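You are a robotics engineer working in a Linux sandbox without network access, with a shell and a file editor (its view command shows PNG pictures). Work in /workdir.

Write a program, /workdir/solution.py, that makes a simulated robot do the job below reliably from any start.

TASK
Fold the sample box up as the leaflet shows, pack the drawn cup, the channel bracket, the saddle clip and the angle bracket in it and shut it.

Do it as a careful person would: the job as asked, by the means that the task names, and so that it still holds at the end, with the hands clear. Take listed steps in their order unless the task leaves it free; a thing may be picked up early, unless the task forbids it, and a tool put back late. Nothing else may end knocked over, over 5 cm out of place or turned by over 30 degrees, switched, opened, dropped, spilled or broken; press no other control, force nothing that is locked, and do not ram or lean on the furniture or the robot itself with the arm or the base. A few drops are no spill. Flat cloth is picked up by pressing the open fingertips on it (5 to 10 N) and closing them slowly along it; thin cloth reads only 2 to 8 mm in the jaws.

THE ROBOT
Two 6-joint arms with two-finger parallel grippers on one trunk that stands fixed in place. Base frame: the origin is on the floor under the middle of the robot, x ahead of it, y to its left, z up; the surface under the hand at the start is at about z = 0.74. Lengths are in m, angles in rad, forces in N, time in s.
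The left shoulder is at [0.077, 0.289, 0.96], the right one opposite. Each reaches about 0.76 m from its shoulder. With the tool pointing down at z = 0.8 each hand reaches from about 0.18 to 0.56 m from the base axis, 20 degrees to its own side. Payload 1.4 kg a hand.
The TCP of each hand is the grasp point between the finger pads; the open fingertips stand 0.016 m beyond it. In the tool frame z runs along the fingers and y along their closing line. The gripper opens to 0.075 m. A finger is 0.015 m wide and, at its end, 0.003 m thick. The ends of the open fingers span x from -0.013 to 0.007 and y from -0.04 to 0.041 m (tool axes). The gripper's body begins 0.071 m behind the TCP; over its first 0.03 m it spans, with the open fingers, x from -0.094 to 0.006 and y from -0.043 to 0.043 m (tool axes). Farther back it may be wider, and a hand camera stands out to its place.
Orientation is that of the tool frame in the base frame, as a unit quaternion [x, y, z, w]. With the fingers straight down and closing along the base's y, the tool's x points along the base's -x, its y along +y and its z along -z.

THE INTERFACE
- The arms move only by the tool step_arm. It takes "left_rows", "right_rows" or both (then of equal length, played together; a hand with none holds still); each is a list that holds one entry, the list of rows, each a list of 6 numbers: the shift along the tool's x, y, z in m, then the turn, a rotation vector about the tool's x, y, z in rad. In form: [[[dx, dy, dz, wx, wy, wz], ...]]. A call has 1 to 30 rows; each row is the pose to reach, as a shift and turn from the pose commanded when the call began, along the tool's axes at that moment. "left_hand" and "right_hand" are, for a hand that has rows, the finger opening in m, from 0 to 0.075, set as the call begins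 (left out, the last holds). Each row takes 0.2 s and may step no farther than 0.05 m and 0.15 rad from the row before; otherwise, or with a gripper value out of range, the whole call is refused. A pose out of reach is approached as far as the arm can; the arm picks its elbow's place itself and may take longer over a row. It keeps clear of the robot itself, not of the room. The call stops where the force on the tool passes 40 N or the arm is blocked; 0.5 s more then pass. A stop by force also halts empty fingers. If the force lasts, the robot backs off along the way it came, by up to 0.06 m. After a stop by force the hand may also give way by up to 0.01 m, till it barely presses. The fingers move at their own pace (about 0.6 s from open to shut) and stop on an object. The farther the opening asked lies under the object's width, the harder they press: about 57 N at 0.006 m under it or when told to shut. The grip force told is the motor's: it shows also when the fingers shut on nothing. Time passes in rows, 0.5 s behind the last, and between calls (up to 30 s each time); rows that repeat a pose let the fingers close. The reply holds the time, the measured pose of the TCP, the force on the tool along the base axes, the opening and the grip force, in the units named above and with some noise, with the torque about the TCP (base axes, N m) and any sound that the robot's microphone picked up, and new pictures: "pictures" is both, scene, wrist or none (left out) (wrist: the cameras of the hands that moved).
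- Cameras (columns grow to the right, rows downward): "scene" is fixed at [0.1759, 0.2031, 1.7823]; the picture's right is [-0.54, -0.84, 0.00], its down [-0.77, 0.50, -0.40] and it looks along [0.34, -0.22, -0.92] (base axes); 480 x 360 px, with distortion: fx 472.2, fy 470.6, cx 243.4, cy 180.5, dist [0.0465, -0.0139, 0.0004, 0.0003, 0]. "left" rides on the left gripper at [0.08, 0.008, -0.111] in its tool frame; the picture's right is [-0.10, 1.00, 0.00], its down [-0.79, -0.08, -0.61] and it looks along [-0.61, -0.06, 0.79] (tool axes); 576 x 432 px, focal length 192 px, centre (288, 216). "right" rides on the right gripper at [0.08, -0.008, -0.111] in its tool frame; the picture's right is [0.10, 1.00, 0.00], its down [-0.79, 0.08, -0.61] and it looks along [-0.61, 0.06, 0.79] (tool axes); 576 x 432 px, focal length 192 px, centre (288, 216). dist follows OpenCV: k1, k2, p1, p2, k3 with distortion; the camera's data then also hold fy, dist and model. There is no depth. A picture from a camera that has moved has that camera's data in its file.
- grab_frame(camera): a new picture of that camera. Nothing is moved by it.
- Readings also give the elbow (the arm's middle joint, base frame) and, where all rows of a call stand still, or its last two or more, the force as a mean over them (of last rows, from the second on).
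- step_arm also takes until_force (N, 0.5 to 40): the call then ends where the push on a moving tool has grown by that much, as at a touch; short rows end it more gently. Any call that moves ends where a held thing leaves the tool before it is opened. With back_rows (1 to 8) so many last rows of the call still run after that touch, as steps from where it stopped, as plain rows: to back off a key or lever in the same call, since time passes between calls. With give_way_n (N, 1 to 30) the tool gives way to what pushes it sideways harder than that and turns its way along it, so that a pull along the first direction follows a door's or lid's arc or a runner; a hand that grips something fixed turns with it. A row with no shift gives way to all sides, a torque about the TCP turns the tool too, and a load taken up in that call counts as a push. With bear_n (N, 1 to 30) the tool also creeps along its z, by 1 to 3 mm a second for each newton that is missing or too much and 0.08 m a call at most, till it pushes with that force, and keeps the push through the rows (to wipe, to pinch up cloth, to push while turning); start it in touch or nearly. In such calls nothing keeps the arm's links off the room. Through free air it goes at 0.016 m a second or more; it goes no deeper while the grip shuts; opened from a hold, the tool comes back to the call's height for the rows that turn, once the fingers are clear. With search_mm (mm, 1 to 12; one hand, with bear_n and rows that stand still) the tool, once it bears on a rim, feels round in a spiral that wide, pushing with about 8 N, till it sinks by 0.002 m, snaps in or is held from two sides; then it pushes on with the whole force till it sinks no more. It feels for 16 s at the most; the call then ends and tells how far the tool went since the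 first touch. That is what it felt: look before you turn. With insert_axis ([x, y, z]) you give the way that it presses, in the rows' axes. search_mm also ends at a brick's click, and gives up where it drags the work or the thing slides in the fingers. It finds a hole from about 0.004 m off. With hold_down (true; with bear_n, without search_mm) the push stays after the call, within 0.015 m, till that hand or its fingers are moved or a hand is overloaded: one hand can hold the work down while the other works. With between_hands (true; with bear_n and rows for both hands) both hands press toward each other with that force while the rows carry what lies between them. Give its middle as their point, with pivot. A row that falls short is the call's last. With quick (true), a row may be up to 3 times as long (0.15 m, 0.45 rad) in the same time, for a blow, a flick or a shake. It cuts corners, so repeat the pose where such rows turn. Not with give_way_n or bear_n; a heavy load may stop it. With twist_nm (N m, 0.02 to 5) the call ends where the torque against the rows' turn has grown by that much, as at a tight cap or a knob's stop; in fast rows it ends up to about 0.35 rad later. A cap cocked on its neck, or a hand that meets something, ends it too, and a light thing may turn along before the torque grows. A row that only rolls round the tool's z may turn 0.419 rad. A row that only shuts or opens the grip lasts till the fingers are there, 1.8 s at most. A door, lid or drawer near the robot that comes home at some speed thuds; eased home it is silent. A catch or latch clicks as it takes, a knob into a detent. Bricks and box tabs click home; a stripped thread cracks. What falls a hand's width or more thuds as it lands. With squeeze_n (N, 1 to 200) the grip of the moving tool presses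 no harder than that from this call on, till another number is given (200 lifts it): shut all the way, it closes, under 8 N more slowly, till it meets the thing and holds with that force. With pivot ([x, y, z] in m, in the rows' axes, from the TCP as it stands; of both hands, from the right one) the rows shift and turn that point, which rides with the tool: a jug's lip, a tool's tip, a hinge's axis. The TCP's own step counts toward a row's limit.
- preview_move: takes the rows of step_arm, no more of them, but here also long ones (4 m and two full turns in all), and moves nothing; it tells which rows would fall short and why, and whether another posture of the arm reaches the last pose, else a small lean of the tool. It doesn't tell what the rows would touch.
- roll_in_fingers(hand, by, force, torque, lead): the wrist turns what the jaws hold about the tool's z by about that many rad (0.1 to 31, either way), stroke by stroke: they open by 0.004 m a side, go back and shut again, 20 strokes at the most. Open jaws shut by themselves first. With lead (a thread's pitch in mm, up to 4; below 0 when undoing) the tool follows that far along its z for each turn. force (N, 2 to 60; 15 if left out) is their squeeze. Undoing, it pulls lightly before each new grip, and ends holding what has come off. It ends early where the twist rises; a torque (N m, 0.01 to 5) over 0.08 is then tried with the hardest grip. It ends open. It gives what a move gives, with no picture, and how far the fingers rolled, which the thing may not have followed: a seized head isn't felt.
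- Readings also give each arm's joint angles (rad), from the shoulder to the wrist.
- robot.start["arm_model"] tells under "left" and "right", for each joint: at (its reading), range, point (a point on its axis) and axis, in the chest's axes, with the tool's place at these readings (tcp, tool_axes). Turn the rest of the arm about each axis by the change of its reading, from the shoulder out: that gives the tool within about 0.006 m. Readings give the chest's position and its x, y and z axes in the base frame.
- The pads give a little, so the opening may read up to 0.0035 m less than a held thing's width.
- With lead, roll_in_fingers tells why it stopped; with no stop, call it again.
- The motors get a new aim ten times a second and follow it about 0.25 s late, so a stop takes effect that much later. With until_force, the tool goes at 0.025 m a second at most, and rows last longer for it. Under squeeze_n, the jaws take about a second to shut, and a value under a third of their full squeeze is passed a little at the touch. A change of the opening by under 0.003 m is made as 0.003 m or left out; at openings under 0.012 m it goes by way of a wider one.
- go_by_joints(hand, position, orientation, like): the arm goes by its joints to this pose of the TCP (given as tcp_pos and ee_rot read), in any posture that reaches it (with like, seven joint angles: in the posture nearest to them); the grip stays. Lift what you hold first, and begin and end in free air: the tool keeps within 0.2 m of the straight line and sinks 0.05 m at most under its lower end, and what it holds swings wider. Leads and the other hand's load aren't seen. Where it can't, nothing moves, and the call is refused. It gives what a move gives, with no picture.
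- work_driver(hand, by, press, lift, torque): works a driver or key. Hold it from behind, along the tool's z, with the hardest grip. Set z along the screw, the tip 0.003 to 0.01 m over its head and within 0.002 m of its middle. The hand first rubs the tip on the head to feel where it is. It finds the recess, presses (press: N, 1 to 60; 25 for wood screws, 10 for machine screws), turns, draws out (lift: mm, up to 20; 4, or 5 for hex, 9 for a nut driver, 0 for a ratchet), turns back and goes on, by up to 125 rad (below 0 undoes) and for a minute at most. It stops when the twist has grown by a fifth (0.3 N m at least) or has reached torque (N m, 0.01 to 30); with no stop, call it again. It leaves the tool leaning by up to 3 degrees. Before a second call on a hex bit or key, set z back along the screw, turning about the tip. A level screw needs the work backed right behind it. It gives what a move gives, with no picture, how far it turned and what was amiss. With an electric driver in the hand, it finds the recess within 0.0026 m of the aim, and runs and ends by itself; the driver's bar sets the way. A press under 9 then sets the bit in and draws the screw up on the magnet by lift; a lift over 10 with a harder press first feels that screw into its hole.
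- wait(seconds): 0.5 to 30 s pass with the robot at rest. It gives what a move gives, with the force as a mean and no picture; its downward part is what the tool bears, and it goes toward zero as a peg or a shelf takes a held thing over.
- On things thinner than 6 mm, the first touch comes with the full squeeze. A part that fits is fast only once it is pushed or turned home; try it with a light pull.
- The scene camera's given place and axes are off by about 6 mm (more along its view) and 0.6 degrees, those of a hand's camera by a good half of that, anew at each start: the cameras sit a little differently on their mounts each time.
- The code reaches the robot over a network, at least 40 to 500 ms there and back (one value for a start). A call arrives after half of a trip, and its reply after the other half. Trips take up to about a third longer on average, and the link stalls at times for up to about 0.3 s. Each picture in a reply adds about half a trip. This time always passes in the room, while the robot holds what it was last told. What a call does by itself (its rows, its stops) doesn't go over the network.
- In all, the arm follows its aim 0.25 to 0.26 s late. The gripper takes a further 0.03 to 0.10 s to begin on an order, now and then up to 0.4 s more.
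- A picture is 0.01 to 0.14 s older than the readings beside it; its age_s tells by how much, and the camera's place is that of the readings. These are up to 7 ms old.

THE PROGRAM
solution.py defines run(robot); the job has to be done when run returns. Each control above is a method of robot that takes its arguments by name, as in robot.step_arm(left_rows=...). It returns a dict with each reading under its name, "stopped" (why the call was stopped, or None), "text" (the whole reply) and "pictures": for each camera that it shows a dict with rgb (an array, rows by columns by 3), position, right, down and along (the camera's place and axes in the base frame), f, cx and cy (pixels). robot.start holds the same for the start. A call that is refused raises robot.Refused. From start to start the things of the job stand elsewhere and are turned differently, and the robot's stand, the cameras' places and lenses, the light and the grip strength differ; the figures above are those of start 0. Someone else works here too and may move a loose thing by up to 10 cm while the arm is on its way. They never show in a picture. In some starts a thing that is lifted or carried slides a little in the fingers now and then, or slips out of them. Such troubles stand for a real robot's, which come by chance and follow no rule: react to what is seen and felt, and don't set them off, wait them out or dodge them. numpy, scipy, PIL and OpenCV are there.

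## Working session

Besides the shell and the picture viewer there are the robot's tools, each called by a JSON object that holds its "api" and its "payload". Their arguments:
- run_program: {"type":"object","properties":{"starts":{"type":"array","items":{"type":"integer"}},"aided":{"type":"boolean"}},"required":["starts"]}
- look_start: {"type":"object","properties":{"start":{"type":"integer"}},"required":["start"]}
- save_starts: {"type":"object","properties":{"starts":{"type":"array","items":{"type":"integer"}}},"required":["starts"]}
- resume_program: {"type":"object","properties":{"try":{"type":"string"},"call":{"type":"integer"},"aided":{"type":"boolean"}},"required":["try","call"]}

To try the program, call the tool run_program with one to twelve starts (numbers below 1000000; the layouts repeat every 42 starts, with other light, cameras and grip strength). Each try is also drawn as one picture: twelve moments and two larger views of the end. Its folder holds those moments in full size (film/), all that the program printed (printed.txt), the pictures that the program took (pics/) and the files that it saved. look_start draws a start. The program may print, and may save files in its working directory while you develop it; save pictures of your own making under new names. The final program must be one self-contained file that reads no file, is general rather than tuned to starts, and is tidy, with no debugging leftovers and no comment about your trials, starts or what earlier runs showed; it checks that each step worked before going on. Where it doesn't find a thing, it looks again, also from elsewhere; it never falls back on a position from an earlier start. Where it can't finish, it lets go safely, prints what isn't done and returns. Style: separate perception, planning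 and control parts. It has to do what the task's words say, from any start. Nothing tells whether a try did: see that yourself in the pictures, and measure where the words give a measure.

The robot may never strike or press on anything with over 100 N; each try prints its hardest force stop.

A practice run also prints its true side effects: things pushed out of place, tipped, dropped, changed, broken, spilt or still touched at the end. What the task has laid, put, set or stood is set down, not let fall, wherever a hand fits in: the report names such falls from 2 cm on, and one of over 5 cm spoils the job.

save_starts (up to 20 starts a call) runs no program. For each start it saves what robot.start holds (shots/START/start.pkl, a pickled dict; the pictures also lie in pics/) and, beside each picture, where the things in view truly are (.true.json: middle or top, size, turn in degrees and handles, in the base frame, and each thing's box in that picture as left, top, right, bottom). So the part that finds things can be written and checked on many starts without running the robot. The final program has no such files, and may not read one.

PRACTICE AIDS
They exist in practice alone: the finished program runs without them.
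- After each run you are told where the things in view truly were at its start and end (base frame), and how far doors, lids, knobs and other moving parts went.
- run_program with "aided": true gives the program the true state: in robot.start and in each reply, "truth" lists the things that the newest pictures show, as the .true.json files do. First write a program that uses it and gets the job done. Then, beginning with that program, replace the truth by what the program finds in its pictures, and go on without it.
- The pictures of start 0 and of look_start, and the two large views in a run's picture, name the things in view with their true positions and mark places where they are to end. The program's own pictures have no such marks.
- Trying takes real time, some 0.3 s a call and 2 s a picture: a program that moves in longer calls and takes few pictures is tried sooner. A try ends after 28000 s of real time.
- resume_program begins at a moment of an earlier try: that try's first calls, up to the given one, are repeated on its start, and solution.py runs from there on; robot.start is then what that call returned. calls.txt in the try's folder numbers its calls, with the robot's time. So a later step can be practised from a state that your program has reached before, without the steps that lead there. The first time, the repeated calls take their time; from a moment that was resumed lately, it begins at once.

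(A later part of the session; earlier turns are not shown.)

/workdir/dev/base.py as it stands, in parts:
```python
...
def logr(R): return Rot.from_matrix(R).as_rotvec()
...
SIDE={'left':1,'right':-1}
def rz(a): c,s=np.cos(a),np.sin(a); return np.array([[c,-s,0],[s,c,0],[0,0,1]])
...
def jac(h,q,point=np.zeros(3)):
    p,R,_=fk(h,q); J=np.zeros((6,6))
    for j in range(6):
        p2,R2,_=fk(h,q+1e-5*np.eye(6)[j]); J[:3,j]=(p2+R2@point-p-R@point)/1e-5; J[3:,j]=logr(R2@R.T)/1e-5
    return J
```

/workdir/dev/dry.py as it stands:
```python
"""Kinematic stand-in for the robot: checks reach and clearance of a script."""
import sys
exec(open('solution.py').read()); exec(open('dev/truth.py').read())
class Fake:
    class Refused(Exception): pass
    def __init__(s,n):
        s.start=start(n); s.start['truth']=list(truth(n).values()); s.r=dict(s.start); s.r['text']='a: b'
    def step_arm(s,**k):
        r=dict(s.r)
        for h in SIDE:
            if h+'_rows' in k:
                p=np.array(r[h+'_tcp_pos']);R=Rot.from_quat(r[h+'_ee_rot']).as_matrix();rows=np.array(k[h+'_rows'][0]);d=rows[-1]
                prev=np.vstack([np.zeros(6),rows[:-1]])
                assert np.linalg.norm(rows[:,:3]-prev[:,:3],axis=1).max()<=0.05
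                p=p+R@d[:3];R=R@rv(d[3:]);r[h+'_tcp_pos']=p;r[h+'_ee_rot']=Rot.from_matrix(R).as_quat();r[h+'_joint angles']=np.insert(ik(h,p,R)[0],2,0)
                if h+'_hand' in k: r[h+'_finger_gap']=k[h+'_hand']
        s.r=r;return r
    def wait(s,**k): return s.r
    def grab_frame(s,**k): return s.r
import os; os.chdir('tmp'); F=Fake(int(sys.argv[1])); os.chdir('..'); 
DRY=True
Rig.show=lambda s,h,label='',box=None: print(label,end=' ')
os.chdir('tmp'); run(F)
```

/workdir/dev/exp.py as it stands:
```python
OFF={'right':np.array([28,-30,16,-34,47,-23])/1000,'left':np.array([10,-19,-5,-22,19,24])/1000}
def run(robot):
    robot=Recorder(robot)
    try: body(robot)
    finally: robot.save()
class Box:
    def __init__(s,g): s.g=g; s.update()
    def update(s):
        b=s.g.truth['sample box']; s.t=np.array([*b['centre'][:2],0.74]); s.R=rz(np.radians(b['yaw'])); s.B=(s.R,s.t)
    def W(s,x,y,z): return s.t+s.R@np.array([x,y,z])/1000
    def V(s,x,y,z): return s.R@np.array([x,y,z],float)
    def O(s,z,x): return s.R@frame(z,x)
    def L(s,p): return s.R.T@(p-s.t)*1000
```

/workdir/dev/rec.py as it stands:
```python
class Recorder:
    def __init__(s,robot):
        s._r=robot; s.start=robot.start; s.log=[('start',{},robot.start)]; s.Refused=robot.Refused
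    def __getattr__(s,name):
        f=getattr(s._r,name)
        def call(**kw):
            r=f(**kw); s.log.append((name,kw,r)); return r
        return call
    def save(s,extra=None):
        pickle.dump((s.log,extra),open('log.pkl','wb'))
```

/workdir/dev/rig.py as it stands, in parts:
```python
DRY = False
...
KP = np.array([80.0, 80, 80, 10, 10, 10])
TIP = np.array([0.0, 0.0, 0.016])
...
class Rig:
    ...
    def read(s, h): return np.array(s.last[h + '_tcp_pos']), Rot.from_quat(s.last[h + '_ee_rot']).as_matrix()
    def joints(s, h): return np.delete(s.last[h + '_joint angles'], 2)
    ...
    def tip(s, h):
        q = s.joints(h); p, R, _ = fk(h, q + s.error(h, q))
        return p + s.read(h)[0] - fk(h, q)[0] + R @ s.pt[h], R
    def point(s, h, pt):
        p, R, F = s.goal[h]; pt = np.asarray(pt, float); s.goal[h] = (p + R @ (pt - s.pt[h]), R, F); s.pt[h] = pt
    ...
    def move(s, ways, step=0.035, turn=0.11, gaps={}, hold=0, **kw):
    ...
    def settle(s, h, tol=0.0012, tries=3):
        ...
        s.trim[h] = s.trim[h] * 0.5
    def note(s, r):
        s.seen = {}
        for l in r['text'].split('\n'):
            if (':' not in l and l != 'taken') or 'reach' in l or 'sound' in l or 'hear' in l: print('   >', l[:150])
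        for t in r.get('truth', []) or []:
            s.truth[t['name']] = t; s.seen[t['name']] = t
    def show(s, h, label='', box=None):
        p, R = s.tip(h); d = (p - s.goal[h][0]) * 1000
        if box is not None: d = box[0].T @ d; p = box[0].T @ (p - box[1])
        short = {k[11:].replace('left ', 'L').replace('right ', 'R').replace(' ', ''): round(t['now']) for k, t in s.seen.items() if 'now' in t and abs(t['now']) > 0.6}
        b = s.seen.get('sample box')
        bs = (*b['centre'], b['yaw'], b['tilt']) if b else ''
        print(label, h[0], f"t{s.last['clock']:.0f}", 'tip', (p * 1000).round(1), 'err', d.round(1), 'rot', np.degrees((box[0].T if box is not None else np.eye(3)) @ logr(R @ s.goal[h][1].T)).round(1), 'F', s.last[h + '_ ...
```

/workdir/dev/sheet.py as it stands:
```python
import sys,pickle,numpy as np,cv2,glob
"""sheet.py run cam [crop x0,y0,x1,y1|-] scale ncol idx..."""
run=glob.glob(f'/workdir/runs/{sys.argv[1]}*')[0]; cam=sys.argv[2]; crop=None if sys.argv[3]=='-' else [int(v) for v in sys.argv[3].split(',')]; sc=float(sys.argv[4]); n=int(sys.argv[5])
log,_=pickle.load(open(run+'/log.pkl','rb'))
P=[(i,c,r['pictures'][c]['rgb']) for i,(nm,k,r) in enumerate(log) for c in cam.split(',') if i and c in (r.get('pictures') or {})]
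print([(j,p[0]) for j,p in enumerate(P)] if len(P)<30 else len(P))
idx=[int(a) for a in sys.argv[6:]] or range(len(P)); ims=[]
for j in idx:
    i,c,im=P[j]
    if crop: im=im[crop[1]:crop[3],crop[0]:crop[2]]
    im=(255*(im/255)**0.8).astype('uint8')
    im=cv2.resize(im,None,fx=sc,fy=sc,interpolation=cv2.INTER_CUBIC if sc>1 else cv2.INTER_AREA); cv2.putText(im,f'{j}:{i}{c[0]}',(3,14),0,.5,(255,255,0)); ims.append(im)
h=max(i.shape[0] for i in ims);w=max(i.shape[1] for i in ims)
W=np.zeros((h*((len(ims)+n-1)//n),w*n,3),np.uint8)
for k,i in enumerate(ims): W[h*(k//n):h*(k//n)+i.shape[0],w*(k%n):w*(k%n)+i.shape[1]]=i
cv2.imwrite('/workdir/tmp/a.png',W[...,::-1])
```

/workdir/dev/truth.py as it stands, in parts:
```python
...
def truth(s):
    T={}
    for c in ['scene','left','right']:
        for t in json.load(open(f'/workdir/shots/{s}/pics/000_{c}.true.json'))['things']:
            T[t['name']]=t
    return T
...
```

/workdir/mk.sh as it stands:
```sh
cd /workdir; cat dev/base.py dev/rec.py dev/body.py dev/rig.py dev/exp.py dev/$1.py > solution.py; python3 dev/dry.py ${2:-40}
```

```bash
cd /workdir; cat > dev/e4.py <<'E'
def body(robot):
    g=Rig(robot,OFF); b=Box(g); W,V,O=b.W,b.V,b.O; h='right'; Y=-30
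    def RR(a): a=np.radians(a); return O([np.sin(a),0.,-np.cos(a)],[0,-1,0])
    gap=0.074; sg=-np.sign((b.R.T@RR(0))[0,1])
    g.move({'left':[(W(0,250,150),g.goal['left'][1])]})
    N=[0,0,-24]
    g.move({h:[(W(105,Y,60),RR(-2))]},gaps={h:gap})
    for a0,a1 in [(-2,14),(-2,24),(-1,34)]:
        b.update()
        g.point(h,[0,sg*gap/2,0.016])
        g.move({h:[(W(69,Y,25),RR(a0))]},gaps={h:gap})
        g.move({h:[(W(69,Y,6),RR(a0))]},step=0.008);g.settle(h)
        P=W(69,Y,3)
        g.move({h:[(P,RR(a0)),(P,RR(a0),N)]},step=0.008,hold=1)
        g.move({h:[(P,RR(a0),N)]},gaps={h:0.03},squeeze_n=17,hold=4)
        g.pt[h]=np.array([0,sg*g.last[h+'_finger_gap']/2,0.016])
        g.move({h:[(P,RR(a1),N)]},turn=0.05,pictures='wrist')
        g.show(h,f'a{a1}',b.B)
        g.move({h:[(P,RR(a1)),(W(69,Y,8),RR(a1))]},gaps={h:gap},hold=2,pictures='wrist');g.show(h,f'open',b.B)
    b.update()
    g.point(h,[0,sg*gap/2,0.016])
    g.move({h:[(W(69,Y,20),RR(0)),(W(69,Y,6),RR(0))]},step=0.008);g.settle(h)
    N=[0,0,-12]
    g.move({h:[(W(69,Y,3),RR(0)),(W(69,Y,3),RR(0),N)]},step=0.008,hold=1)
    for gp,a in [(60,8),(50,14),(40,14),(30,10),(20,5)]:
        g.pt[h]=np.array([0,sg*gp/2000,0.016])
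        g.move({h:[(W(69,Y,3),RR(a),N)]},gaps={h:gp/1000},squeeze_n=200,hold=1,pictures='wrist');g.show(h,f'gap{gp}',b.B)
    b.update();g.point(h,TIP)
    def arc(th,r=15): t=np.radians(th); return W(86.6+r*np.cos(t),Y,1.5+r*np.sin(t)),RR(th-90)
    g.move({h:[arc(90)]},step=0.005)
    for th in [90,105,120,135,150,160]:
        g.move({h:[arc(90)]},gaps={h:0.0},squeeze_n=30,hold=4)
        g.move({h:[(*arc(t),[0,0,-3]) for t in range(90,th+1,5)]},hold=1,pictures='wrist');g.show(h,f'th{th}',b.B)
        g.move({h:[arc(t) for t in range(th,max(89,th-31),-5)]})
        g.move({h:[arc(max(90,th-40),r=25)]},gaps={h:0.06},hold=2,pictures='wrist');g.show(h,f'  rel',b.B);b.update()
        g.move({h:[arc(90)]})
    g.move({h:[arc(90,100)]},pictures='both')
E
sh mk.sh e4
```

```text
!! reach right [ 0.5083 -0.0718  0.8   ] -0.008 -0.01 [ 0.5336  1.3864  0.2402  1.5431  1.55   -0.9328]
!! reach right [ 0.472  -0.068   0.7831] -0.005 0.03 [ 0.533   1.4207  0.2402  1.5088  1.55   -0.9333]
!! reach right [ 0.4725 -0.068   0.765 ] -0.003 0.06 [ 0.5325  1.4553  0.2402  1.4741  1.55   -0.9339]
!! reach right [ 0.4725 -0.068   0.7587] -0.003 0.07 [ 0.5325  1.4675  0.2402  1.462   1.55   -0.9339]
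!! reach right [ 0.4725 -0.068   0.7523] -0.002 0.09 [ 0.5325  1.4796  0.2402  1.4499  1.55   -0.9339]
!! reach right [ 0.4725 -0.068   0.746 ] -0.002 0.1 [ 0.5325  1.4918  0.2402  1.4377  1.55   -0.9339]
!! reach right [ 0.4725 -0.068   0.746 ] -0.002 0.1 [ 0.5325  1.4918  0.2402  1.4377  1.55   -0.9339]
!! reach right [ 0.4725 -0.068   0.746 ] -0.002 0.1 [ 0.5325  1.4918  0.2402  1.4377  1.55   -0.9339]
!! reach right [ 0.4725 -0.068   0.746 ] -0.002 0.1 [ 0.5325  1.4918  0.2402  1.4377  1.55   -0.9339]
!! reach right [ 0.4725 -0.068   0.743 ] -0.001 0.1 [ 0.5325  1.4976  0.2402  1.4319  1.55   -0.9339]
!! reach right [ 0.4725 -0.068   0.743 ] -0.001 0.1 [ 0.5325  1.4976  0.2402  1.4319  1.55   -0.9339]
!! reach right [ 0.4725 -0.068   0.743 ] -0.001 0.1 [ 0.5325  1.4976  0.2402  1.4319  1.55   -0.9339]
!! reach right [ 0.4725 -0.068   0.743 ] -0.001 0.1 [ 0.5325  1.4976  0.2402  1.4319  1.55   -0.9339]
!! reach right [ 0.4725 -0.068   0.743 ] -0.001 0.1 [ 0.5325  1.4976  0.2402  1.4319  1.55   -0.9339]
!! reach right [ 0.4725 -0.068   0.743 ] -0.001 0.1 [ 0.5325  1.4976  0.2402  1.4319  1.55   -0.9339]
!! reach right [ 0.4725 -0.068   0.743 ] -0.001 0.1 [ 0.5325  1.4976  0.2402  1.4319  1.55   -0.9339]
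!! reach right [ 0.4725 -0.068   0.743 ] -0.001 0.1 [ 0.5325  1.4976  0.2402  1.4319  1.55   -0.9339]
!! reach right [ 0.4725 -0.068   0.743 ] -0.001 0.1 [ 0.5325  1.4976  0.2402  1.4319  1.55   -0.9339]
!! reach right [ 0.4725 -0.068   0.743 ] -0.001 0.1 [ 0.5325  1.4976  0.2402  1.4319  1.55   -0.9339]
!! reach right [ 0.4725 -0.068   0.743 ] -0.001 0.1 [ 0.5325  1.4976  0.2402  1.4319  1.55   -0.9339]
!! reach right [ 0.4725 -0.068   0.743 ] -0.001 0.1 [ 0.5325  1.4976  0.2402  1.4319  1.55   -0.9339]
!! reach right [ 0.4725 -0.068   0.743 ] -0.001 0.1 [ 0.5325  1.4976  0.2402  1.4319  1.55   -0.9339]
!! reach right [ 0.4725 -0.068   0.743 ] -0.001 0.1 [ 0.5325  1.4976  0.2402  1.4319  1.55   -0.9339]
!! reach right [ 0.4725 -0.068   0.743 ] -0.001 0.1 [ 0.5325  1.4976  0.2402  1.4319  1.55   -0.9339]
a14 open !! reach right [ 0.4725 -0.068   0.765 ] -0.003 0.06 [ 0.5325  1.4553  0.2402  1.4741  1.55   -0.9339]
!! reach right [ 0.4725 -0.068   0.7587] -0.003 0.07 [ 0.5325  1.4675  0.2402  1.462   1.55   -0.9339]
!! reach right [ 0.4725 -0.068   0.7523] -0.002 0.09 [ 0.5325  1.4796  0.2402  1.4499  1.55   -0.9339]
!! reach right [ 0.4725 -0.068   0.746 ] -0.002 0.1 [ 0.5325  1.4918  0.2402  1.4377  1.55   -0.9339]
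!! reach right [ 0.4725 -0.068   0.746 ] -0.002 0.1 [ 0.5325  1.4918  0.2402  1.4377  1.55   -0.9339]
!! reach right [ 0.4725 -0.068   0.746 ] -0.002 0.1 [ 0.5325  1.4918  0.2402  1.4377  1.55   -0.9339]Traceback (most recent call last):
  File "/workdir/dev/dry.py", line 23, in <module>
    os.chdir('tmp'); run(F)
                     ~~~^^^
  File "<string>", line 198, in run
  File "<string>", line 219, in body
  File "<string>", line 180, in settle
  File "<string>", line 166, in move
  File "<string>", line 75, in call
  File "/workdir/dev/dry.py", line 14, in step_arm
    assert np.linalg.norm(rows[:,:3]-prev[:,:3],axis=1).max()<=0.05
           ^^^^^^^^^^^^^^^^^^^^^^^^^^^^^^^^^^^^^^^^^^^^^^^^^^^^^^^^
AssertionError
```

```bash
cd /workdir; python3 - <<'E'
s=open('dev/e4.py').read()
s=s.replace("    N=[0,0,-24]\n    g.move({h:[(W(105","""    g.move({h:[(W(0,0,40),RR(0))]},gaps={h:gap})
    g.move({h:[(W(0,0,3),RR(0)),(W(0,0,3),RR(0),[0,0,-6]),(W(-55,-40,3),RR(0),[0,0,-6]),(W(-55,-40,3),RR(0)),(W(-55,-40,40),RR(0))]},step=0.008,pictures='wrist');g.show(h,'drag',b.B)
    if DRY: g.truth['sample box']['centre']=W(-55,-40,0)
    b.update()
    N=[0,0,-24]\n    g.move({h:[(W(69""")
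open('dev/e4.py','w').write(s)
s=open('dev/dry.py').read()
s=s.replace("s.r=dict(s.start); s.r['text']='a: b'","s.r=dict(s.start); s.r['text']='a: b'; s.r['truth']=[]")
open('dev/dry.py','w').write(s)
E
echo 'cd /workdir; cat dev/base.py dev/rec.py dev/body.py dev/rig.py dev/exp.py dev/$1.py > solution.py; python3 dev/dry.py ${2:-40} 2>&1 | uniq | head -${3:-12}' > mk.sh; sh mk.sh e4
```

```text
drag a14 open a24 open a34 open gap60 gap50 gap40 gap30 gap20 th90   rel th105   rel th120   rel th135   rel th150   rel !! near 5 16 0.143 shelf 0.014
th160 !! near 6 7 0.152 shelf 0.014
  rel 
```

{"api": "run_program", "payload": {"starts": [40], "aided": true}}

```text
start 40: the program ran to its end; ended at 141 s after 64 calls; force stops 0; side effects: none; picture: runs/019_start40/film.png
truly, at the start (base frame, m): sample box middle [0.407, -0.031, 0.741], turned -6.0 degrees; drawn cup middle [0.383, -0.358, 0.749], turned 87.0 degrees; sample box inside top [0.407, -0.029, 0.743], turned -6.0 degrees; channel bracket middle [0.32, -0.323, 0.749], turned 113.0 degrees; saddle clip middle [0.374, 0.359, 0.749], turned -81.0 degrees; angle bracket middle [0.492, 0.403, 0.749], turned 139.0 degrees; sample box left front ear middle [0.284, -0.126, 0.741], turned to -0.0 degrees (shut 90.0, open 0.0); sample box front wall middle [0.395, -0.137, 0.741], turned to -0.0 degrees (shut 90.0, open 0.0); sample box left side middle [0.295, -0.019, 0.741], turned to 0.0 degrees (shut 90.0, open 0.0); sample box wall top middle [0.392, -0.166, 0.741], turned to -0.0 degrees (shut 90.0, open 0.0); sample box inner wall middle [0.389, -0.194, 0.741], turned to -0.0 degrees (shut 90.0, open 0.0); sample box left back ear middle [0.307, 0.087, 0.741], turned to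 0.0 degrees (shut 90.0, open 0.0); sample box left lid wing middle [0.328, 0.191, 0.741], turned to 0.0 degrees (shut 90.0, open 0.0); sample box right front ear middle [0.507, -0.149, 0.741], turned to -0.0 degrees (shut 90.0, open 0.0); sample box back wall middle [0.418, 0.076, 0.741], turned to -0.0 degrees (shut 90.0, open 0.0); sample box right side middle [0.518, -0.042, 0.741], turned to 0.0 degrees (shut 90.0, open 0.0)
truly, at the end (base frame, m): sample box middle [0.316, -0.022, 0.742], turned -11.0 degrees; drawn cup middle [0.383, -0.358, 0.749], turned 87.0 degrees; sample box inside top [0.317, -0.02, 0.743], turned -11.0 degrees; channel bracket middle [0.32, -0.323, 0.749], turned 113.0 degrees; saddle clip middle [0.374, 0.359, 0.749], turned -81.0 degrees; angle bracket middle [0.492, 0.403, 0.749], turned 139.0 degrees; sample box right side middle [0.426, -0.043, 0.748], turned to 14.4 degrees (shut 90.0, open 0.0); sample box right front ear middle [0.405, -0.149, 0.748], turned to -0.0 degrees (shut 90.0, open 0.0); sample box front wall middle [0.296, -0.127, 0.742], turned to 0.1 degrees (shut 90.0, open 0.0); sample box right lid wing middle [0.457, 0.167, 0.742], turned to 0.2 degrees (shut 90.0, open 0.0); sample box right back ear middle [0.446, 0.061, 0.748], turned to 0.2 degrees (shut 90.0, open 0.0); sample box wall top middle [0.29, -0.156, 0.742], turned to -0.1 degrees (shut 90.0, open 0.0); sample box lid middle [0.356, 0.183, 0.741], turned to 0.0 degrees (shut 90.0, open 0.0); sample box lid flap middle [0.375, 0.279, 0.742], turned to 0.0 degrees (shut 90.0, open 0.0); sample box back wall middle [0.337, 0.083, 0.742], turned to -0.0 degrees (shut 90.0, open 0.0); sample box inner wall middle [0.285, -0.184, 0.742], turned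 to -0.0 degrees (shut 90.0, open 0.0)
truly, parts that move: sample box left front ear turns from 90 (shut) to 0 (open) degrees: -0 at the start, -0 to -0 on the way, 0 at the end; sample box front wall turns from 90 (shut) to 0 (open) degrees: -0 at the start, -0 to 0.6 on the way, 0.1 at the end; sample box left side turns from 90 (shut) to 0 (open) degrees: 0 at the start, 0 to 0.2 on the way, 0.2 at the end; sample box wall top turns from 90 (shut) to 0 (open) degrees: -0 at the start, -0.1 to -0 on the way, -0.1 at the end; sample box inner wall turns from 90 (shut) to 0 (open) degrees: -0 at the start, -0 to -0 on the way, -0 at the end; sample box left back ear turns from 90 (shut) to 0 (open) degrees: 0 at the start, 0 to 0.1 on the way, 0.1 at the end; sample box left lid wing turns from 90 (shut) to 0 (open) degrees: 0 at the start, 0 to 0 on the way, 0 at the end; sample box right front ear turns from 90 (shut) to 0 (open) degrees: -0 at the start, -0 to 0.1 on the way, -0 at the end
err [ 1.3  0.4 -2.2] rot [-0.   0.1  0.5] F [3.4, 1.6, 9.3] gap 60.1 1.0 {'Rside': 30} 
gap50 r t72 tip [ 75.5 -29.    1.4] err [ 6.5  1.  -1.6] rot [ 0.8 -0.8  0.2] F [3.7, 1.0, 8.4] gap 50.0 0.0 {'Rside': 30} (0.365, -0.036, 0.741, -10.0, 0)
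gap40 r t73 tip [ 81.1 -28.2   4.9] err [12.1  1.8  1.9] rot [ 0.9 -2.3 -0.1] F [3.8, 0.5, 10.4] gap 41.0 5.5 {'Rside': 32} (0.363, -0.035, 0.741, -10.0, 0)
gap30 r t74 tip [ 87.2 -27.3   8.9] err [18.2  2.7  5.9] rot [ 0.7 -3.6 -0.2] F [-0.3, -2.7, 12.7] gap 31.7 9.9 {'Rside': 33} (0.361, -0.034, 0.741, -9.0, 0)
gap20 r t76 tip [ 93.2 -26.8  13.4] err [24.2  3.2 10.4] rot [ 0.7 -4.9  0. ] F [0.9, -1.1, 14.4] gap 23.4 23.5 {'Rside': 35} (0.36, -0.034, 0.741, -9.0, 0)
th90 r t81 tip [ 87.2 -32.2  13.9] err [ 0.6 -2.2 -2.6] rot [-0.   0.4  0.3] F [-0.8, -1.1, 1.2] gap 0.0 9.5 {'Rside': 14} (0.317, -0.026, 0.741, -10.0, 0)
  rel r t83 tip [ 88.2 -30.7  24. ] err [ 1.6 -0.7 -2.5] rot [-0.   0.3  0.3] F [1.9, 0.2, -0.5] gap 60.1 0.1 {'Rside': 14} 
th105 r t90 tip [ 76.7 -33.    7.7] err [-6.  -3.  -8.3] rot [-0.3  1.5  0. ] F [2.4, 1.5, -1.7] gap 0.0 37.8 {'Rside': 14} 
  rel r t93 tip [ 85.  -31.4  24.2] err [-1.6 -1.4 -2.3] rot [-0.2  0.6  0. ] F [0.8, 0.9, -1.8] gap 59.8 0.1 {'Rside': 14} 
th120 r t100 tip [ 72.1 -35.4   5. ] err [-7.  -5.4 -9.5] rot [-0.5  2.   0.1] F [1.9, 1.1, -0.1] gap 0.0 43.5 {'Rside': 14} 
  rel r t103 tip [ 85.4 -32.4  21.6] err [-1.2 -2.4 -4.9] rot [-0.4  0.5  0. ] F [0.2, -0.1, -2.2] gap 60.1 0.0 {'Rside': 14} 
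th135 r t110 tip [ 71.6 -34.3   6.1] err [-4.4 -4.3 -6.1] rot [-0.9  1.6 -0.1] F [1.5, 0.2, 2.5] gap 0.0 13.0 {'Rside': 14} (0.316, -0.026, 0.741, -10.0, 0)
  rel r t114 tip [ 83.5 -30.8  26.9] err [-1.  -0.8  0.5] rot [-0.1  0.3 -0.2] F [-3.4, -2.1, 1.0] gap 59.8 0.0 {'Rside': 14} 
th150 r t122 tip [ 71.7 -33.3   7.2] err [-1.9 -3.3 -1.8] rot [-0.6  0.5  0.1] F [0.1, 0.7, 4.0] gap 0.0 44.4 {'Rside': 14} 
  rel r t126 tip [ 77.9 -31.3  23.6] err [-0.2 -1.3 -1.4] rot [-0.3  0.4  0.2] F [0.4, 1.3, -1.3] gap 59.8 0.0 {'Rside': 14} 
   > right hand out of reach, approached as far as the arm can: row 15 (row 15: the arm would meet the robot's body; short by 0.002 m and 0.07 rad)
th160 r t135 tip [ 71.5 -30.1   9.5] err [-1.  -0.1  2.8] rot [ 1.2  3.6 -0.1] F [-0.6, 0.1, 5.8] gap 0.0 44.3 {'Rside': 14} (0.318, -0.023, 0.741, -11.0, 0)
  rel r t138 tip [ 76.3 -30.8  23.4] err [ 2.2 -0.8  0.2] rot [-0.4  3.4 -0.6] F [0.6, -0.1, -1.6] gap 59.8 0.1 {'Rside': 14} (0.316, -0.022, 0.742, -11.0, 0)
```

```bash
cd /workdir; head -9 runs/019_start40/printed.txt; python3 dev/sheet.py 019 right 130,100,450,340 1.4 3 1 2 5 7 9 11
```

```text
drag r t11 tip [-56.1 -40.5  38.1] err [-1.1 -0.5 -1.9] rot [-0.3  0.7 -0.1] F [-0.2, 0.3, -2.5] gap 74.9 0.0  (0.383, -0.042, 0.742, -7.0, 0)
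a14 r t26 tip [ 64.3 -31.2  -1.1] err [-4.7 -1.2 -4.1] rot [0.1 1.2 0.4] F [2.2, 0.2, 21.1] gap 66.6 11.3 {'Rside': 22} (0.384, -0.042, 0.741, -7.0, 0)
open r t28 tip [ 66.5 -34.5   5.4] err [-2.5 -4.5 -2.6] rot [-1.   0.3  0.2] F [-0.1, -0.1, -1.4] gap 73.8 0.0 {'Rside': 5} 
a24 r t43 tip [ 67.1 -30.7  -3.1] err [-1.9 -0.7 -6.1] rot [0.5 0.5 0.3] F [1.6, 1.1, 17.6] gap 52.9 3.9 {'Rside': 32} (0.381, -0.041, 0.741, -7.0, 0)
open r t46 tip [ 68.2 -36.4   5.4] err [-0.8 -6.4 -2.6] rot [-1.3 -0.3 -0.5] F [0.5, 0.4, -2.2] gap 74.2 0.1 {'Rside': 12} (0.377, -0.041, 0.741, -8.0, 0)
a34 r t61 tip [ 67.1 -32.6  -5.6] err [-1.9 -2.6 -8.6] rot [ 0.2  0.7 -0.1] F [2.9, -0.2, 18.6] gap 46.1 11.6 {'Rside': 47} (0.373, -0.039, 0.741, -8.0, 0)
open r t64 tip [ 71.5 -34.5   7. ] err [ 2.5 -4.5 -1. ] rot [-0.9 -1.  -0.6] F [1.6, -0.8, -1.0] gap 74.2 0.1 {'Rside': 19} (0.37, -0.039, 0.741, -9.0, 0)
gap60 r t71 tip [ 70.3 -29.6   0.8] err [ 1.3  0.4 -2.2] rot [-0.   0.1  0.5] F [3.4, 1.6, 9.3] gap 60.1 1.0 {'Rside': 30} 
gap50 r t72 tip [ 75.5 -29.    1.4] err [ 6.5  1.  -1.6] rot [ 0.8 -0.8  0.2] F [3.7, 1.0, 8.4] gap 50.0 0.0 {'Rside': 30} (0.365, -0.036, 0.741, -10.0, 0)
[(0, 3), (1, 9), (2, 10), (3, 15), (4, 16), (5, 21), (6, 22), (7, 28), (8, 29), (9, 30), (10, 31), (11, 32), (12, 35), (13, 37), (14, 40), (15, 42), (16, 45), (17, 47), (18, 50), (19, 52), (20, 55), (21, 57), (22, 60), (23, 62), (24, 64)]
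```

View /workdir/tmp/a.png

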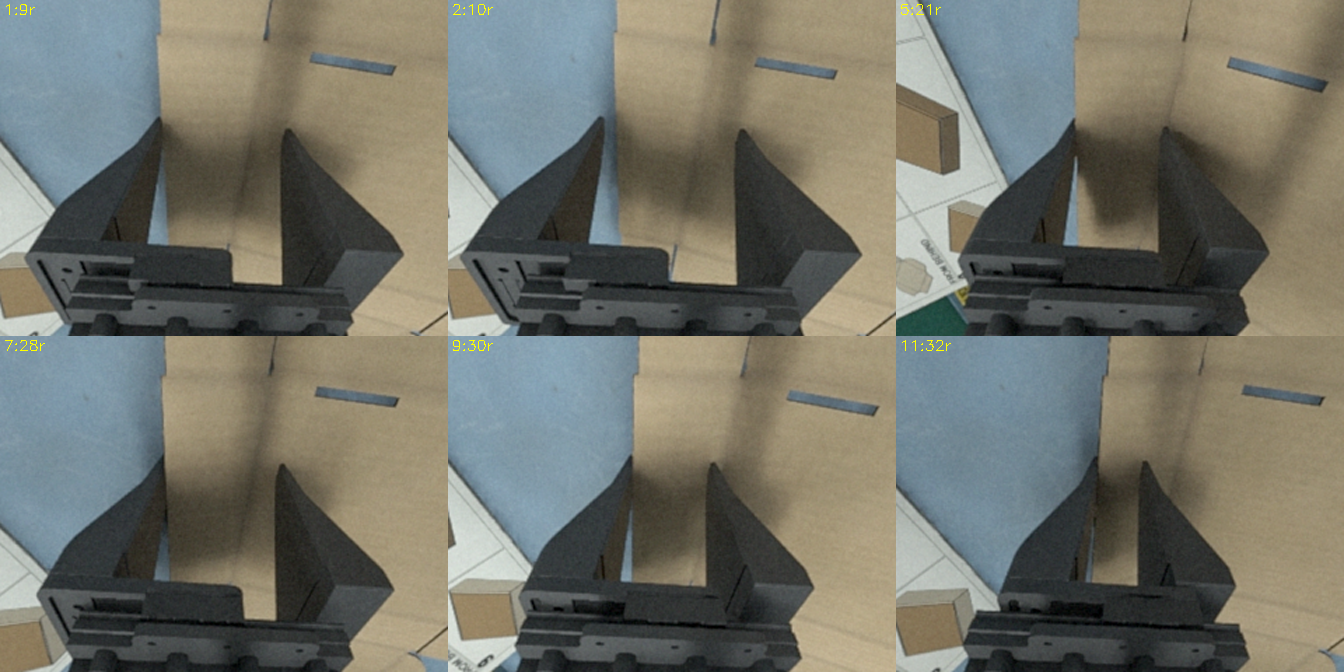

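```bash
cd /workdir; cat > dev/e5.py <<'E'
def body(robot):
    g=Rig(robot,OFF); b=Box(g); h='left'
    org=np.array([-30,285.7,0]); e=np.array([0,1.,0]); L=42.8; cam=np.array([-1.,0,0]); up=np.array([0,0,1.])
    def W(o,z): return b.W(*(org+e*o+up*z))
    def RR(a): a=np.radians(a); return b.O(e*np.sin(a)-up*np.cos(a),cam)
    gap=0.064; sg=-np.sign(RR(0)[:,1]@b.V(*e)); D=-13
    N=[0,0,-24]
    g.move({h:[(W(D,70),RR(-2))]},gaps={h:gap})
    for a0,a1 in [(-2,15),(-2,26),(-1,36)]:
        b.update()
        g.point(h,[0,sg*gap/2,0.016])
        g.move({h:[(W(D,25),RR(a0))]},gaps={h:gap})
        g.move({h:[(W(D,6),RR(a0))]},step=0.008);g.settle(h)
        P=W(D,3)
        g.move({h:[(P,RR(a0)),(P,RR(a0),N)]},step=0.008,hold=1)
        g.move({h:[(P,RR(a0),N)]},gaps={h:0.02},squeeze_n=15,hold=4)
        g.pt[h]=np.array([0,sg*g.last[h+'_finger_gap']/2,0.016])
        g.move({h:[(P,RR(a1),N)]},turn=0.05,pictures='wrist')
        g.show(h,f'a{a1}',b.B)
        g.move({h:[(P,RR(a1)),(W(D,8),RR(a1))]},gaps={h:gap},hold=2,pictures='wrist');g.show(h,f'open',b.B)
    b.update(); g.point(h,TIP)
    def arc(th,r=18,ta=None): t=np.radians(th); return W(r*np.cos(t),1.5+r*np.sin(t)),RR((ta or th)-90)
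    g.move({h:[(W(40,60),RR(-20))]})
    g.move({h:[arc(30,65,40)]},gaps={h:0.024})
    g.move({h:[arc(30,26,40)]},step=0.01,pictures='wrist');g.show(h,f'in',b.B)
    g.move({h:[arc(40,24)]},gaps={h:0.0},squeeze_n=200,hold=3,pictures='wrist');g.show(h,f'pinch',b.B)
    t0=40
    for th in [70,90,105,120,135,150]:
        g.move({h:[arc(t,24) for t in range(t0,th+1,5)]},hold=1,pictures='wrist');g.show(h,f'th{th}',b.B)
        t0=th-30
        g.move({h:[arc(t,24) for t in range(th,t0-1,-5)]})
        g.move({h:[arc(t0,24)]},gaps={h:0.04},hold=2,pictures='wrist');g.show(h,f'  rel',b.B);b.update()
        g.move({h:[arc(t0,24)]},gaps={h:0.0},hold=3)
    g.move({h:[arc(t0,24)]},gaps={h:0.04},hold=2)
    g.move({h:[arc(t0,100)]},pictures='both')
E
sh mk.sh e5
```

```text
a15 open a26 open a36 open in pinch th70   rel th90   rel th105   rel th120   rel th135   rel th150   rel 
```

{"api": "run_program", "payload": {"starts": [40], "aided": true}}

```text
start 40: the program ran to its end; ended at 116 s after 55 calls; force stops 0; side effects: none; picture: runs/020_start40/film.png
truly, at the start (base frame, m): sample box middle [0.407, -0.031, 0.741], turned -6.0 degrees; drawn cup middle [0.383, -0.358, 0.749], turned 87.0 degrees; sample box inside top [0.407, -0.029, 0.743], turned -6.0 degrees; channel bracket middle [0.32, -0.323, 0.749], turned 113.0 degrees; saddle clip middle [0.374, 0.359, 0.749], turned -81.0 degrees; angle bracket middle [0.492, 0.403, 0.749], turned 139.0 degrees; sample box left front ear middle [0.284, -0.126, 0.741], turned to -0.0 degrees (shut 90.0, open 0.0); sample box front wall middle [0.395, -0.137, 0.741], turned to -0.0 degrees (shut 90.0, open 0.0); sample box left side middle [0.295, -0.019, 0.741], turned to 0.0 degrees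 (shut 90.0, open 0.0); sample box wall top middle [0.392, -0.166, 0.741], turned to -0.0 degrees (shut 90.0, open 0.0); sample box inner wall middle [0.389, -0.194, 0.741], turned to -0.0 degrees (shut 90.0, open 0.0); sample box left back ear middle [0.307, 0.087, 0.741], turned to 0.0 degrees (shut 90.0, open 0.0); sample box left lid wing middle [0.328, 0.191, 0.741], turned to 0.0 degrees (shut 90.0, open 0.0); sample box right front ear middle [0.507, -0.149, 0.741], turned to -0.0 degrees (shut 90.0, open 0.0); sample box back wall middle [0.418, 0.076, 0.741], turned to -0.0 degrees (shut 90.0, open 0.0); sample box right side middle [0.518, -0.042, 0.741], turned to 0.0 degrees (shut 90.0, open 0.0)
truly, at the end (base frame, m): sample box middle [0.416, -0.022, 0.741], turned -4.0 degrees; drawn cup middle [0.383, -0.358, 0.749], turned 87.0 degrees; sample box inside top [0.417, -0.02, 0.743], turned -4.0 degrees; channel bracket middle [0.32, -0.323, 0.749], turned 113.0 degrees; saddle clip middle [0.374, 0.359, 0.749], turned -81.0 degrees; angle bracket middle [0.492, 0.403, 0.749], turned 139.0 degrees; sample box lid flap middle [0.438, 0.267, 0.762], turned to 79.4 degrees (shut 90.0, open 0.0); sample box lid middle [0.432, 0.187, 0.741], turned to -0.0 degrees (shut 90.0, open 0.0); sample box left lid wing middle [0.331, 0.197, 0.742], turned to 0.4 degrees (shut 90.0, open 0.0); sample box back wall middle [0.424, 0.085, 0.741], turned to 0.0 degrees (shut 90.0, open 0.0); sample box right lid wing middle [0.534, 0.182, 0.742], turned to 0.3 degrees (shut 90.0, open 0.0); sample box left back ear middle [0.313, 0.093, 0.742], turned to 0.2 degrees (shut 90.0, open 0.0); sample box right back ear middle [0.536, 0.076, 0.742], turned to 0.1 degrees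 (shut 90.0, open 0.0); sample box left front ear middle [0.297, -0.121, 0.742], turned to 0.1 degrees (shut 90.0, open 0.0); sample box front wall middle [0.408, -0.129, 0.741], turned to -0.0 degrees (shut 90.0, open 0.0); sample box left side middle [0.305, -0.014, 0.742], turned to 0.4 degrees (shut 90.0, open 0.0)
truly, parts that move: sample box left front ear turns from 90 (shut) to 0 (open) degrees: -0 at the start, -0 to 0.1 on the way, 0.1 at the end; sample box front wall turns from 90 (shut) to 0 (open) degrees: -0 at the start, -0.1 to 0.1 on the way, -0 at the end; sample box left side turns from 90 (shut) to 0 (open) degrees: 0 at the start, 0 to 0.4 on the way, 0.4 at the end; sample box wall top turns from 90 (shut) to 0 (open) degrees: -0 at the start, -0 to 0.1 on the way, 0.1 at the end; sample box inner wall turns from 90 (shut) to 0 (open) degrees: -0 at the start, -0 to -0 on the way, -0 at the end; sample box left back ear turns from 90 (shut) to 0 (open) degrees: 0 at the start, 0 to 0.2 on the way, 0.2 at the end; sample box left lid wing turns from 90 (shut) to 0 (open) degrees: 0 at the start, 0 to 0.4 on the way, 0.4 at the end; sample box right front ear turns from 90 (shut) to 0 (open) degrees: -0 at the start, -0 to -0 on the way, -0 at the end
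lidflap': 16} (0.407, -0.029, 0.742, -6.0, 0)
a36 l t56 tip [-27.8 274.8  -3.2] err [ 2.2  2.1 -6.2] rot [-0.1 -0.6  0.3] F [-2.0, 3.2, 22.9] gap 38.2 15.6 {'lidflap': 56} (0.407, -0.031, 0.742, -6.0, 0)
open l t59 tip [-29.3 277.3   9.5] err [0.7 4.6 1.5] rot [1.1 0.2 0. ] F [1.9, 0.0, -1.9] gap 64.1 0.1 {'lidflap': 24} (0.407, -0.033, 0.742, -6.0, 0)
in l t65 tip [-30.6 308.4  11.2] err [-0.6  0.2 -3.3] rot [-0.1 -0.   0.3] F [3.5, 3.0, -1.8] gap 24.8 0.1 {'lidflap': 24} 
pinch l t66 tip [-29.1 301.3  21.4] err [ 0.9 -2.8  4.5] rot [-1.1  0.1  0.7] F [1.0, 0.6, -0.3] gap 1.8 57.9 {'lidflap': 37, 'lid': 1} (0.41, -0.036, 0.742, -5.0, 0)
th70 l t68 tip [-29.4 291.9  25.5] err [ 0.6 -2.   1.5] rot [-1.  -0.5  0.3] F [1.3, 0.2, 0.8] gap 1.8 58.2 {'lidflap': 68} (0.409, -0.035, 0.742, -5.0, 0)
  rel l t72 tip [-28.2 304.3  18.1] err [1.8 0.2 1.2] rot [-0.3  0.   0.4] F [-2.3, -1.1, 1.2] gap 40.0 0.0 {'lidflap': 33} (0.407, -0.036, 0.742, -6.0, 0)
th90 l t76 tip [-26.8 284.   27.8] err [ 3.2 -1.7  2.3] rot [-1.2 -0.7 -0.4] F [1.2, 1.0, 1.1] gap 1.8 58.0 {'lidflap': 88} (0.407, -0.037, 0.742, -6.0, 0)
  rel l t80 tip [-28.2 297.2  23.8] err [ 1.8 -0.5  1.6] rot [-0.3 -0.2  0.2] F [-0.4, -0.3, 1.2] gap 40.0 0.0 {'lidflap': 44} (0.407, -0.038, 0.742, -6.0, 0)
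th105 l t84 tip [-26.6 275.4  30.2] err [ 3.4 -4.1  5.5] rot [-0.9 -0.5 -0.4] F [-2.1, 0.4, 2.8] gap 1.8 58.2 {'lidflap': 103} (0.408, -0.041, 0.742, -6.0, 0)
  rel l t88 tip [-26.2 290.8  29. ] err [ 3.8 -1.2  4.3] rot [-0.4 -0.5 -0. ] F [-1.2, -0.2, 0.7] gap 40.0 0.0 {'lidflap': 52} 
th120 l t92 tip [-26.7 272.2  31.6] err [ 3.3 -1.5  9.3] rot [-0.2 -0.4 -0.4] F [-2.2, 0.1, 4.4] gap 1.8 57.6 {'lidflap': 119} (0.41, -0.037, 0.742, -6.0, 0)
  rel l t96 tip [-25.  287.8  33.2] err [5.  2.1 7.7] rot [ 0.2 -1.5  0.1] F [1.5, 0.6, 0.8] gap 40.0 0.2 {'lidflap': 64} (0.41, -0.038, 0.742, -6.0, 0)
th135 l t100 tip [-26.4 269.9  27.3] err [3.6 1.1 8.8] rot [ 0.8 -0.4 -0.6] F [-2.2, 1.9, 2.9] gap 1.8 57.8 {'lidflap': 135} (0.414, -0.026, 0.742, -5.0, 0)
  rel l t104 tip [-25.3 281.6  32.5] err [4.7 2.1 7.8] rot [ 0.3 -1.2 -0.1] F [0.9, -0.9, 1.1] gap 40.0 0.0 {'lidflap': 80} (0.413, -0.032, 0.742, -6.0, 0)
th150 l t108 tip [-26.7 264.7  18.9] err [ 3.3 -0.2  5.4] rot [ 0.  -0.4 -0.6] F [-2.1, 3.1, 2.8] gap 1.8 57.9 {'lidflap': 149} (0.419, -0.021, 0.742, -4.0, 0)
  rel l t111 tip [-28.4 276.9  26.8] err [1.6 3.2 4.5] rot [ 1.  -0.9  0. ] F [1.8, -1.1, 0.5] gap 40.0 0.1 {'lidflap': 99} (0.417, -0.022, 0.742, -5.0, 0)
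```

```bash
cd /workdir; python3 - <<'E'
s=open('dev/rig.py').read()
s=s.replace("    def note(s, r):","""    def lack(s, h, axes=np.eye(3)):
        \"\"\"Force along the given axes that would bring the tip to its goal.\"\"\"
        J = jac(h, s.joints(h), s.pt[h])[:3]; C = J / KP @ J.T; D = np.atleast_2d(axes)
        return np.linalg.solve(D @ C @ D.T, D @ (s.goal[h][0] - s.tip(h)[0]))
    def note(s, r):""")
s=s.replace("print(label, h[0], f\"t{s.last['clock']:.0f}\", 'tip', (p * 1000).round(1), 'err', d.round(1), 'rot', np.degrees((box[0].T if box is not None else np.eye(3)) @ logr(R @ s.goal[h][1].T)).round(1), 'F', s.last[h + '_ft_force'], 'gap', round(s.last[h + '_finger_gap'] * 1000, 1), s.last[h + '_grasp_force'],",
"f = lambda v: ','.join(f'{x:.0f}' for x in v)\n        print(label, h[0], f\"t{s.last['clock']:.0f}\", 'tip', f(p * 1000), 'err', f(d), 'gap', round(s.last[h + '_finger_gap'] * 1000, 1), round(s.last[h + '_grasp_force']),")
open('dev/rig.py','w').write(s)
E
cat > dev/e6.py <<'E'
def body(robot):
    g=Rig(robot,OFF); b=Box(g); W,V,O=b.W,b.V,b.O
    RO={'left':O([0.1,-0.3,-1],[-1,0,0]),'right':O([0.1,0.3,-1],[-1,0,0])}
    at={'left':np.array([0,0.2,0.003]),'right':np.array([0,-0.05,0.003])}
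    g.move({h:[(b.t+b.R@at[h]+[0,0,.04],RO[h])] for h in SIDE},gaps={h:0.0 for h in SIDE})
    g.move({h:[(b.t+b.R@at[h],RO[h]),(b.t+b.R@at[h],RO[h],[0,0,-5])] for h in SIDE},step=0.01,hold=1)
    F={h:np.array([0,0,-5.]) for h in SIDE}; t0=b.t.copy(); y0=np.radians(-6); t1=np.array([0.385,-0.05,0.74]); 
    for k in [0.2,0.4,0.6,0.8,1,1,1]:
        g.move({h:[(t0+(t1-t0)*k+rz(y0*(1-k))@at[h],RO[h],F[h])] for h in SIDE},step=0.01,pictures='scene')
        for h in SIDE:
            g.show(h,f'{k} {F[h].round(1)}'); F[h]=F[h]+np.r_[0.8*g.lack(h,np.eye(3)[:2]),0]
    g.move({h:[(g.goal[h][0],RO[h]),(g.goal[h][0]+[0,0,0.05],RO[h])] for h in SIDE},pictures='wrist');g.show('left','up')
E
sh mk.sh e6
```

```text
0.2 [ 0.  0. -5.] 0.2 [ 0.  0. -5.] 0.4 [ 0.5 -0.6 -5. ] 0.4 [ 0.5  1.5 -5. ] 0.6 [ 0.5 -0.9 -5. ] 0.6 [ 0.6  1.8 -5. ] 0.8 [ 0.5 -1.1 -5. ] 0.8 [ 0.7  1.8 -5. ] 1 [ 0.5 -1.2 -5. ] 1 [ 0.6  1.8 -5. ] 1 [ 0.4 -1.3 -5. ] 1 [ 0.6  1.8 -5. ] 1 [ 0.4 -1.3 -5. ] 1 [ 0.6  1.8 -5. ] up 
```

{"api": "run_program", "payload": {"starts": [40], "aided": true}}

```text
start 40: the program ran to its end; ended at 12 s after 10 calls; force stops 0; side effects: none; picture: runs/021_start40/film.png
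truly, at the start (base frame, m): sample box middle [0.407, -0.031, 0.741], turned -6.0 degrees; drawn cup middle [0.383, -0.358, 0.749], turned 87.0 degrees; sample box inside top [0.407, -0.029, 0.743], turned -6.0 degrees; channel bracket middle [0.32, -0.323, 0.749], turned 113.0 degrees; saddle clip middle [0.374, 0.359, 0.749], turned -81.0 degrees; angle bracket middle [0.492, 0.403, 0.749], turned 139.0 degrees; sample box left front ear middle [0.284, -0.126, 0.741], turned to -0.0 degrees (shut 90.0, open 0.0); sample box front wall middle [0.395, -0.137, 0.741], turned to -0.0 degrees (shut 90.0, open 0.0); sample box left side middle [0.295, -0.019, 0.741], turned to 0.0 degrees (shut 90.0, open 0.0); sample box wall top middle [0.392, -0.166, 0.741], turned to -0.0 degrees (shut 90.0, open 0.0); sample box inner wall middle [0.389, -0.194, 0.741], turned to -0.0 degrees (shut 90.0, open 0.0); sample box left back ear middle [0.307, 0.087, 0.741], turned to 0.0 degrees (shut 90.0, open 0.0); sample box left lid wing middle [0.328, 0.191, 0.741], turned to 0.0 degrees (shut 90.0, open 0.0); sample box right front ear middle [0.507, -0.149, 0.741], turned to -0.0 degrees (shut 90.0, open 0.0); sample box back wall middle [0.418, 0.076, 0.741], turned to -0.0 degrees (shut 90.0, open 0.0); sample box right side middle [0.518, -0.042, 0.741], turned to 0.0 degrees (shut 90.0, open 0.0)
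truly, at the end (base frame, m): sample box middle [0.392, -0.044, 0.742], turned -3.0 degrees; drawn cup middle [0.383, -0.358, 0.749], turned 87.0 degrees; sample box inside top [0.392, -0.042, 0.743], turned -3.0 degrees; channel bracket middle [0.32, -0.323, 0.749], turned 113.0 degrees; angle bracket middle [0.492, 0.403, 0.749], turned 139.0 degrees; sample box lid middle [0.403, 0.165, 0.741], turned to 0.0 degrees (shut 90.0, open 0.0); sample box front wall middle [0.386, -0.151, 0.742], turned to 0.0 degrees (shut 90.0, open 0.0); sample box wall top middle [0.385, -0.18, 0.742], turned to -0.0 degrees (shut 90.0, open 0.0); sample box left lid wing middle [0.301, 0.174, 0.742], turned to 0.2 degrees (shut 90.0, open 0.0); sample box back wall middle [0.397, 0.063, 0.742], turned to -0.0 degrees (shut 90.0, open 0.0); sample box inner wall middle [0.383, -0.208, 0.742], turned to -0.0 degrees (shut 90.0, open 0.0); sample box lid flap middle [0.408, 0.263, 0.742], turned to 0.1 degrees (shut 90.0, open 0.0); sample box left front ear middle [0.274, -0.145, 0.742], turned to 0.0 degrees (shut 90.0, open 0.0); sample box right lid wing middle [0.504, 0.163, 0.742], turned to 0.3 degrees (shut 90.0, open 0.0); sample box right front ear middle [0.498, -0.157, 0.742], turned to 0.0 degrees (shut 90.0, open 0.0); sample box left side middle [0.28, -0.038, 0.742], turned to 0.0 degrees (shut 90.0, open 0.0)
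truly, parts that move: sample box left front ear turns from 90 (shut) to 0 (open) degrees: -0 at the start, -0 to -0 on the way, 0 at the end; sample box front wall turns from 90 (shut) to 0 (open) degrees: -0 at the start, -0 to -0 on the way, 0 at the end; sample box left side turns from 90 (shut) to 0 (open) degrees: 0 at the start, 0 to 0 on the way, 0 at the end; sample box wall top turns from 90 (shut) to 0 (open) degrees: -0 at the start, -0 to -0 on the way, -0 at the end; sample box inner wall turns from 90 (shut) to 0 (open) degrees: -0 at the start, -0 to -0 on the way, -0 at the end; sample box left back ear turns from 90 (shut) to 0 (open) degrees: 0 at the start, 0 to 0 on the way, 0 at the end; sample box left lid wing turns from 90 (shut) to 0 (open) degrees: 0 at the start, 0 to 0.2 on the way, 0.2 at the end; sample box right front ear turns from 90 (shut) to 0 (open) degrees: -0 at the start, -0 to -0 on the way, 0 at the end
0.2 [ 0.  0. -5.] l t5 tip 425,167,742 err 6,2,-1 gap 0.0 44  (0.407, -0.031, 0.741, -6.0, 0)
0.2 [ 0.  0. -5.] r t5 tip 400,-83,742 err 1,2,-1 gap 0.0 39  
0.4 [-0.6 -0.4 -5. ] l t6 tip 422,165,743 err 12,4,-0 gap 0.0 44  (0.406, -0.032, 0.741, -6.0, 0)
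0.4 [-0.1 -0.3 -5. ] r t6 tip 399,-85,743 err 4,4,-0 gap 0.0 39  
0.6 [-1.6 -1.1 -5. ] l t7 tip 409,160,743 err 7,2,-0 gap 0.0 45  (0.402, -0.036, 0.741, -5.0, 0)
0.6 [-0.4 -0.8 -5. ] r t7 tip 396,-90,742 err 4,2,-1 gap 0.0 39  
0.8 [-2.3 -1.6 -5. ] l t8 tip 398,155,743 err 4,1,-0 gap 0.0 44  (0.397, -0.04, 0.742, -4.0, 0)
0.8 [-0.7 -1.1 -5. ] r t8 tip 392,-96,742 err 3,0,-1 gap 0.0 39  
1 [-2.7 -1.9 -5. ] l t8 tip 387,151,743 err 2,1,-0 gap 0.0 44  (0.393, -0.043, 0.741, -3.0, 0)
1 [-1.  -1.1 -5. ] r t8 tip 388,-100,742 err 3,-0,-1 gap 0.0 39  
1 [-2.9 -2.1 -5. ] l t9 tip 384,150,743 err -1,0,-0 gap 0.0 44  (0.392, -0.043, 0.741, -3.0, 0)
1 [-1.3 -1.  -5. ] r t9 tip 387,-100,742 err 2,-0,-1 gap 0.0 39  
1 [-2.8 -2.2 -5. ] l t10 tip 384,150,743 err -1,-0,-0 gap 0.0 45  (0.392, -0.044, 0.741, -3.0, 0)
1 [-1.5 -0.9 -5. ] r t10 tip 386,-100,742 err 1,-0,-1 gap 0.0 39  
up l t12 tip 386,150,792 err 1,-0,-1 gap 0.0 44  (0.392, -0.044, 0.742, -3.0, 0)
```

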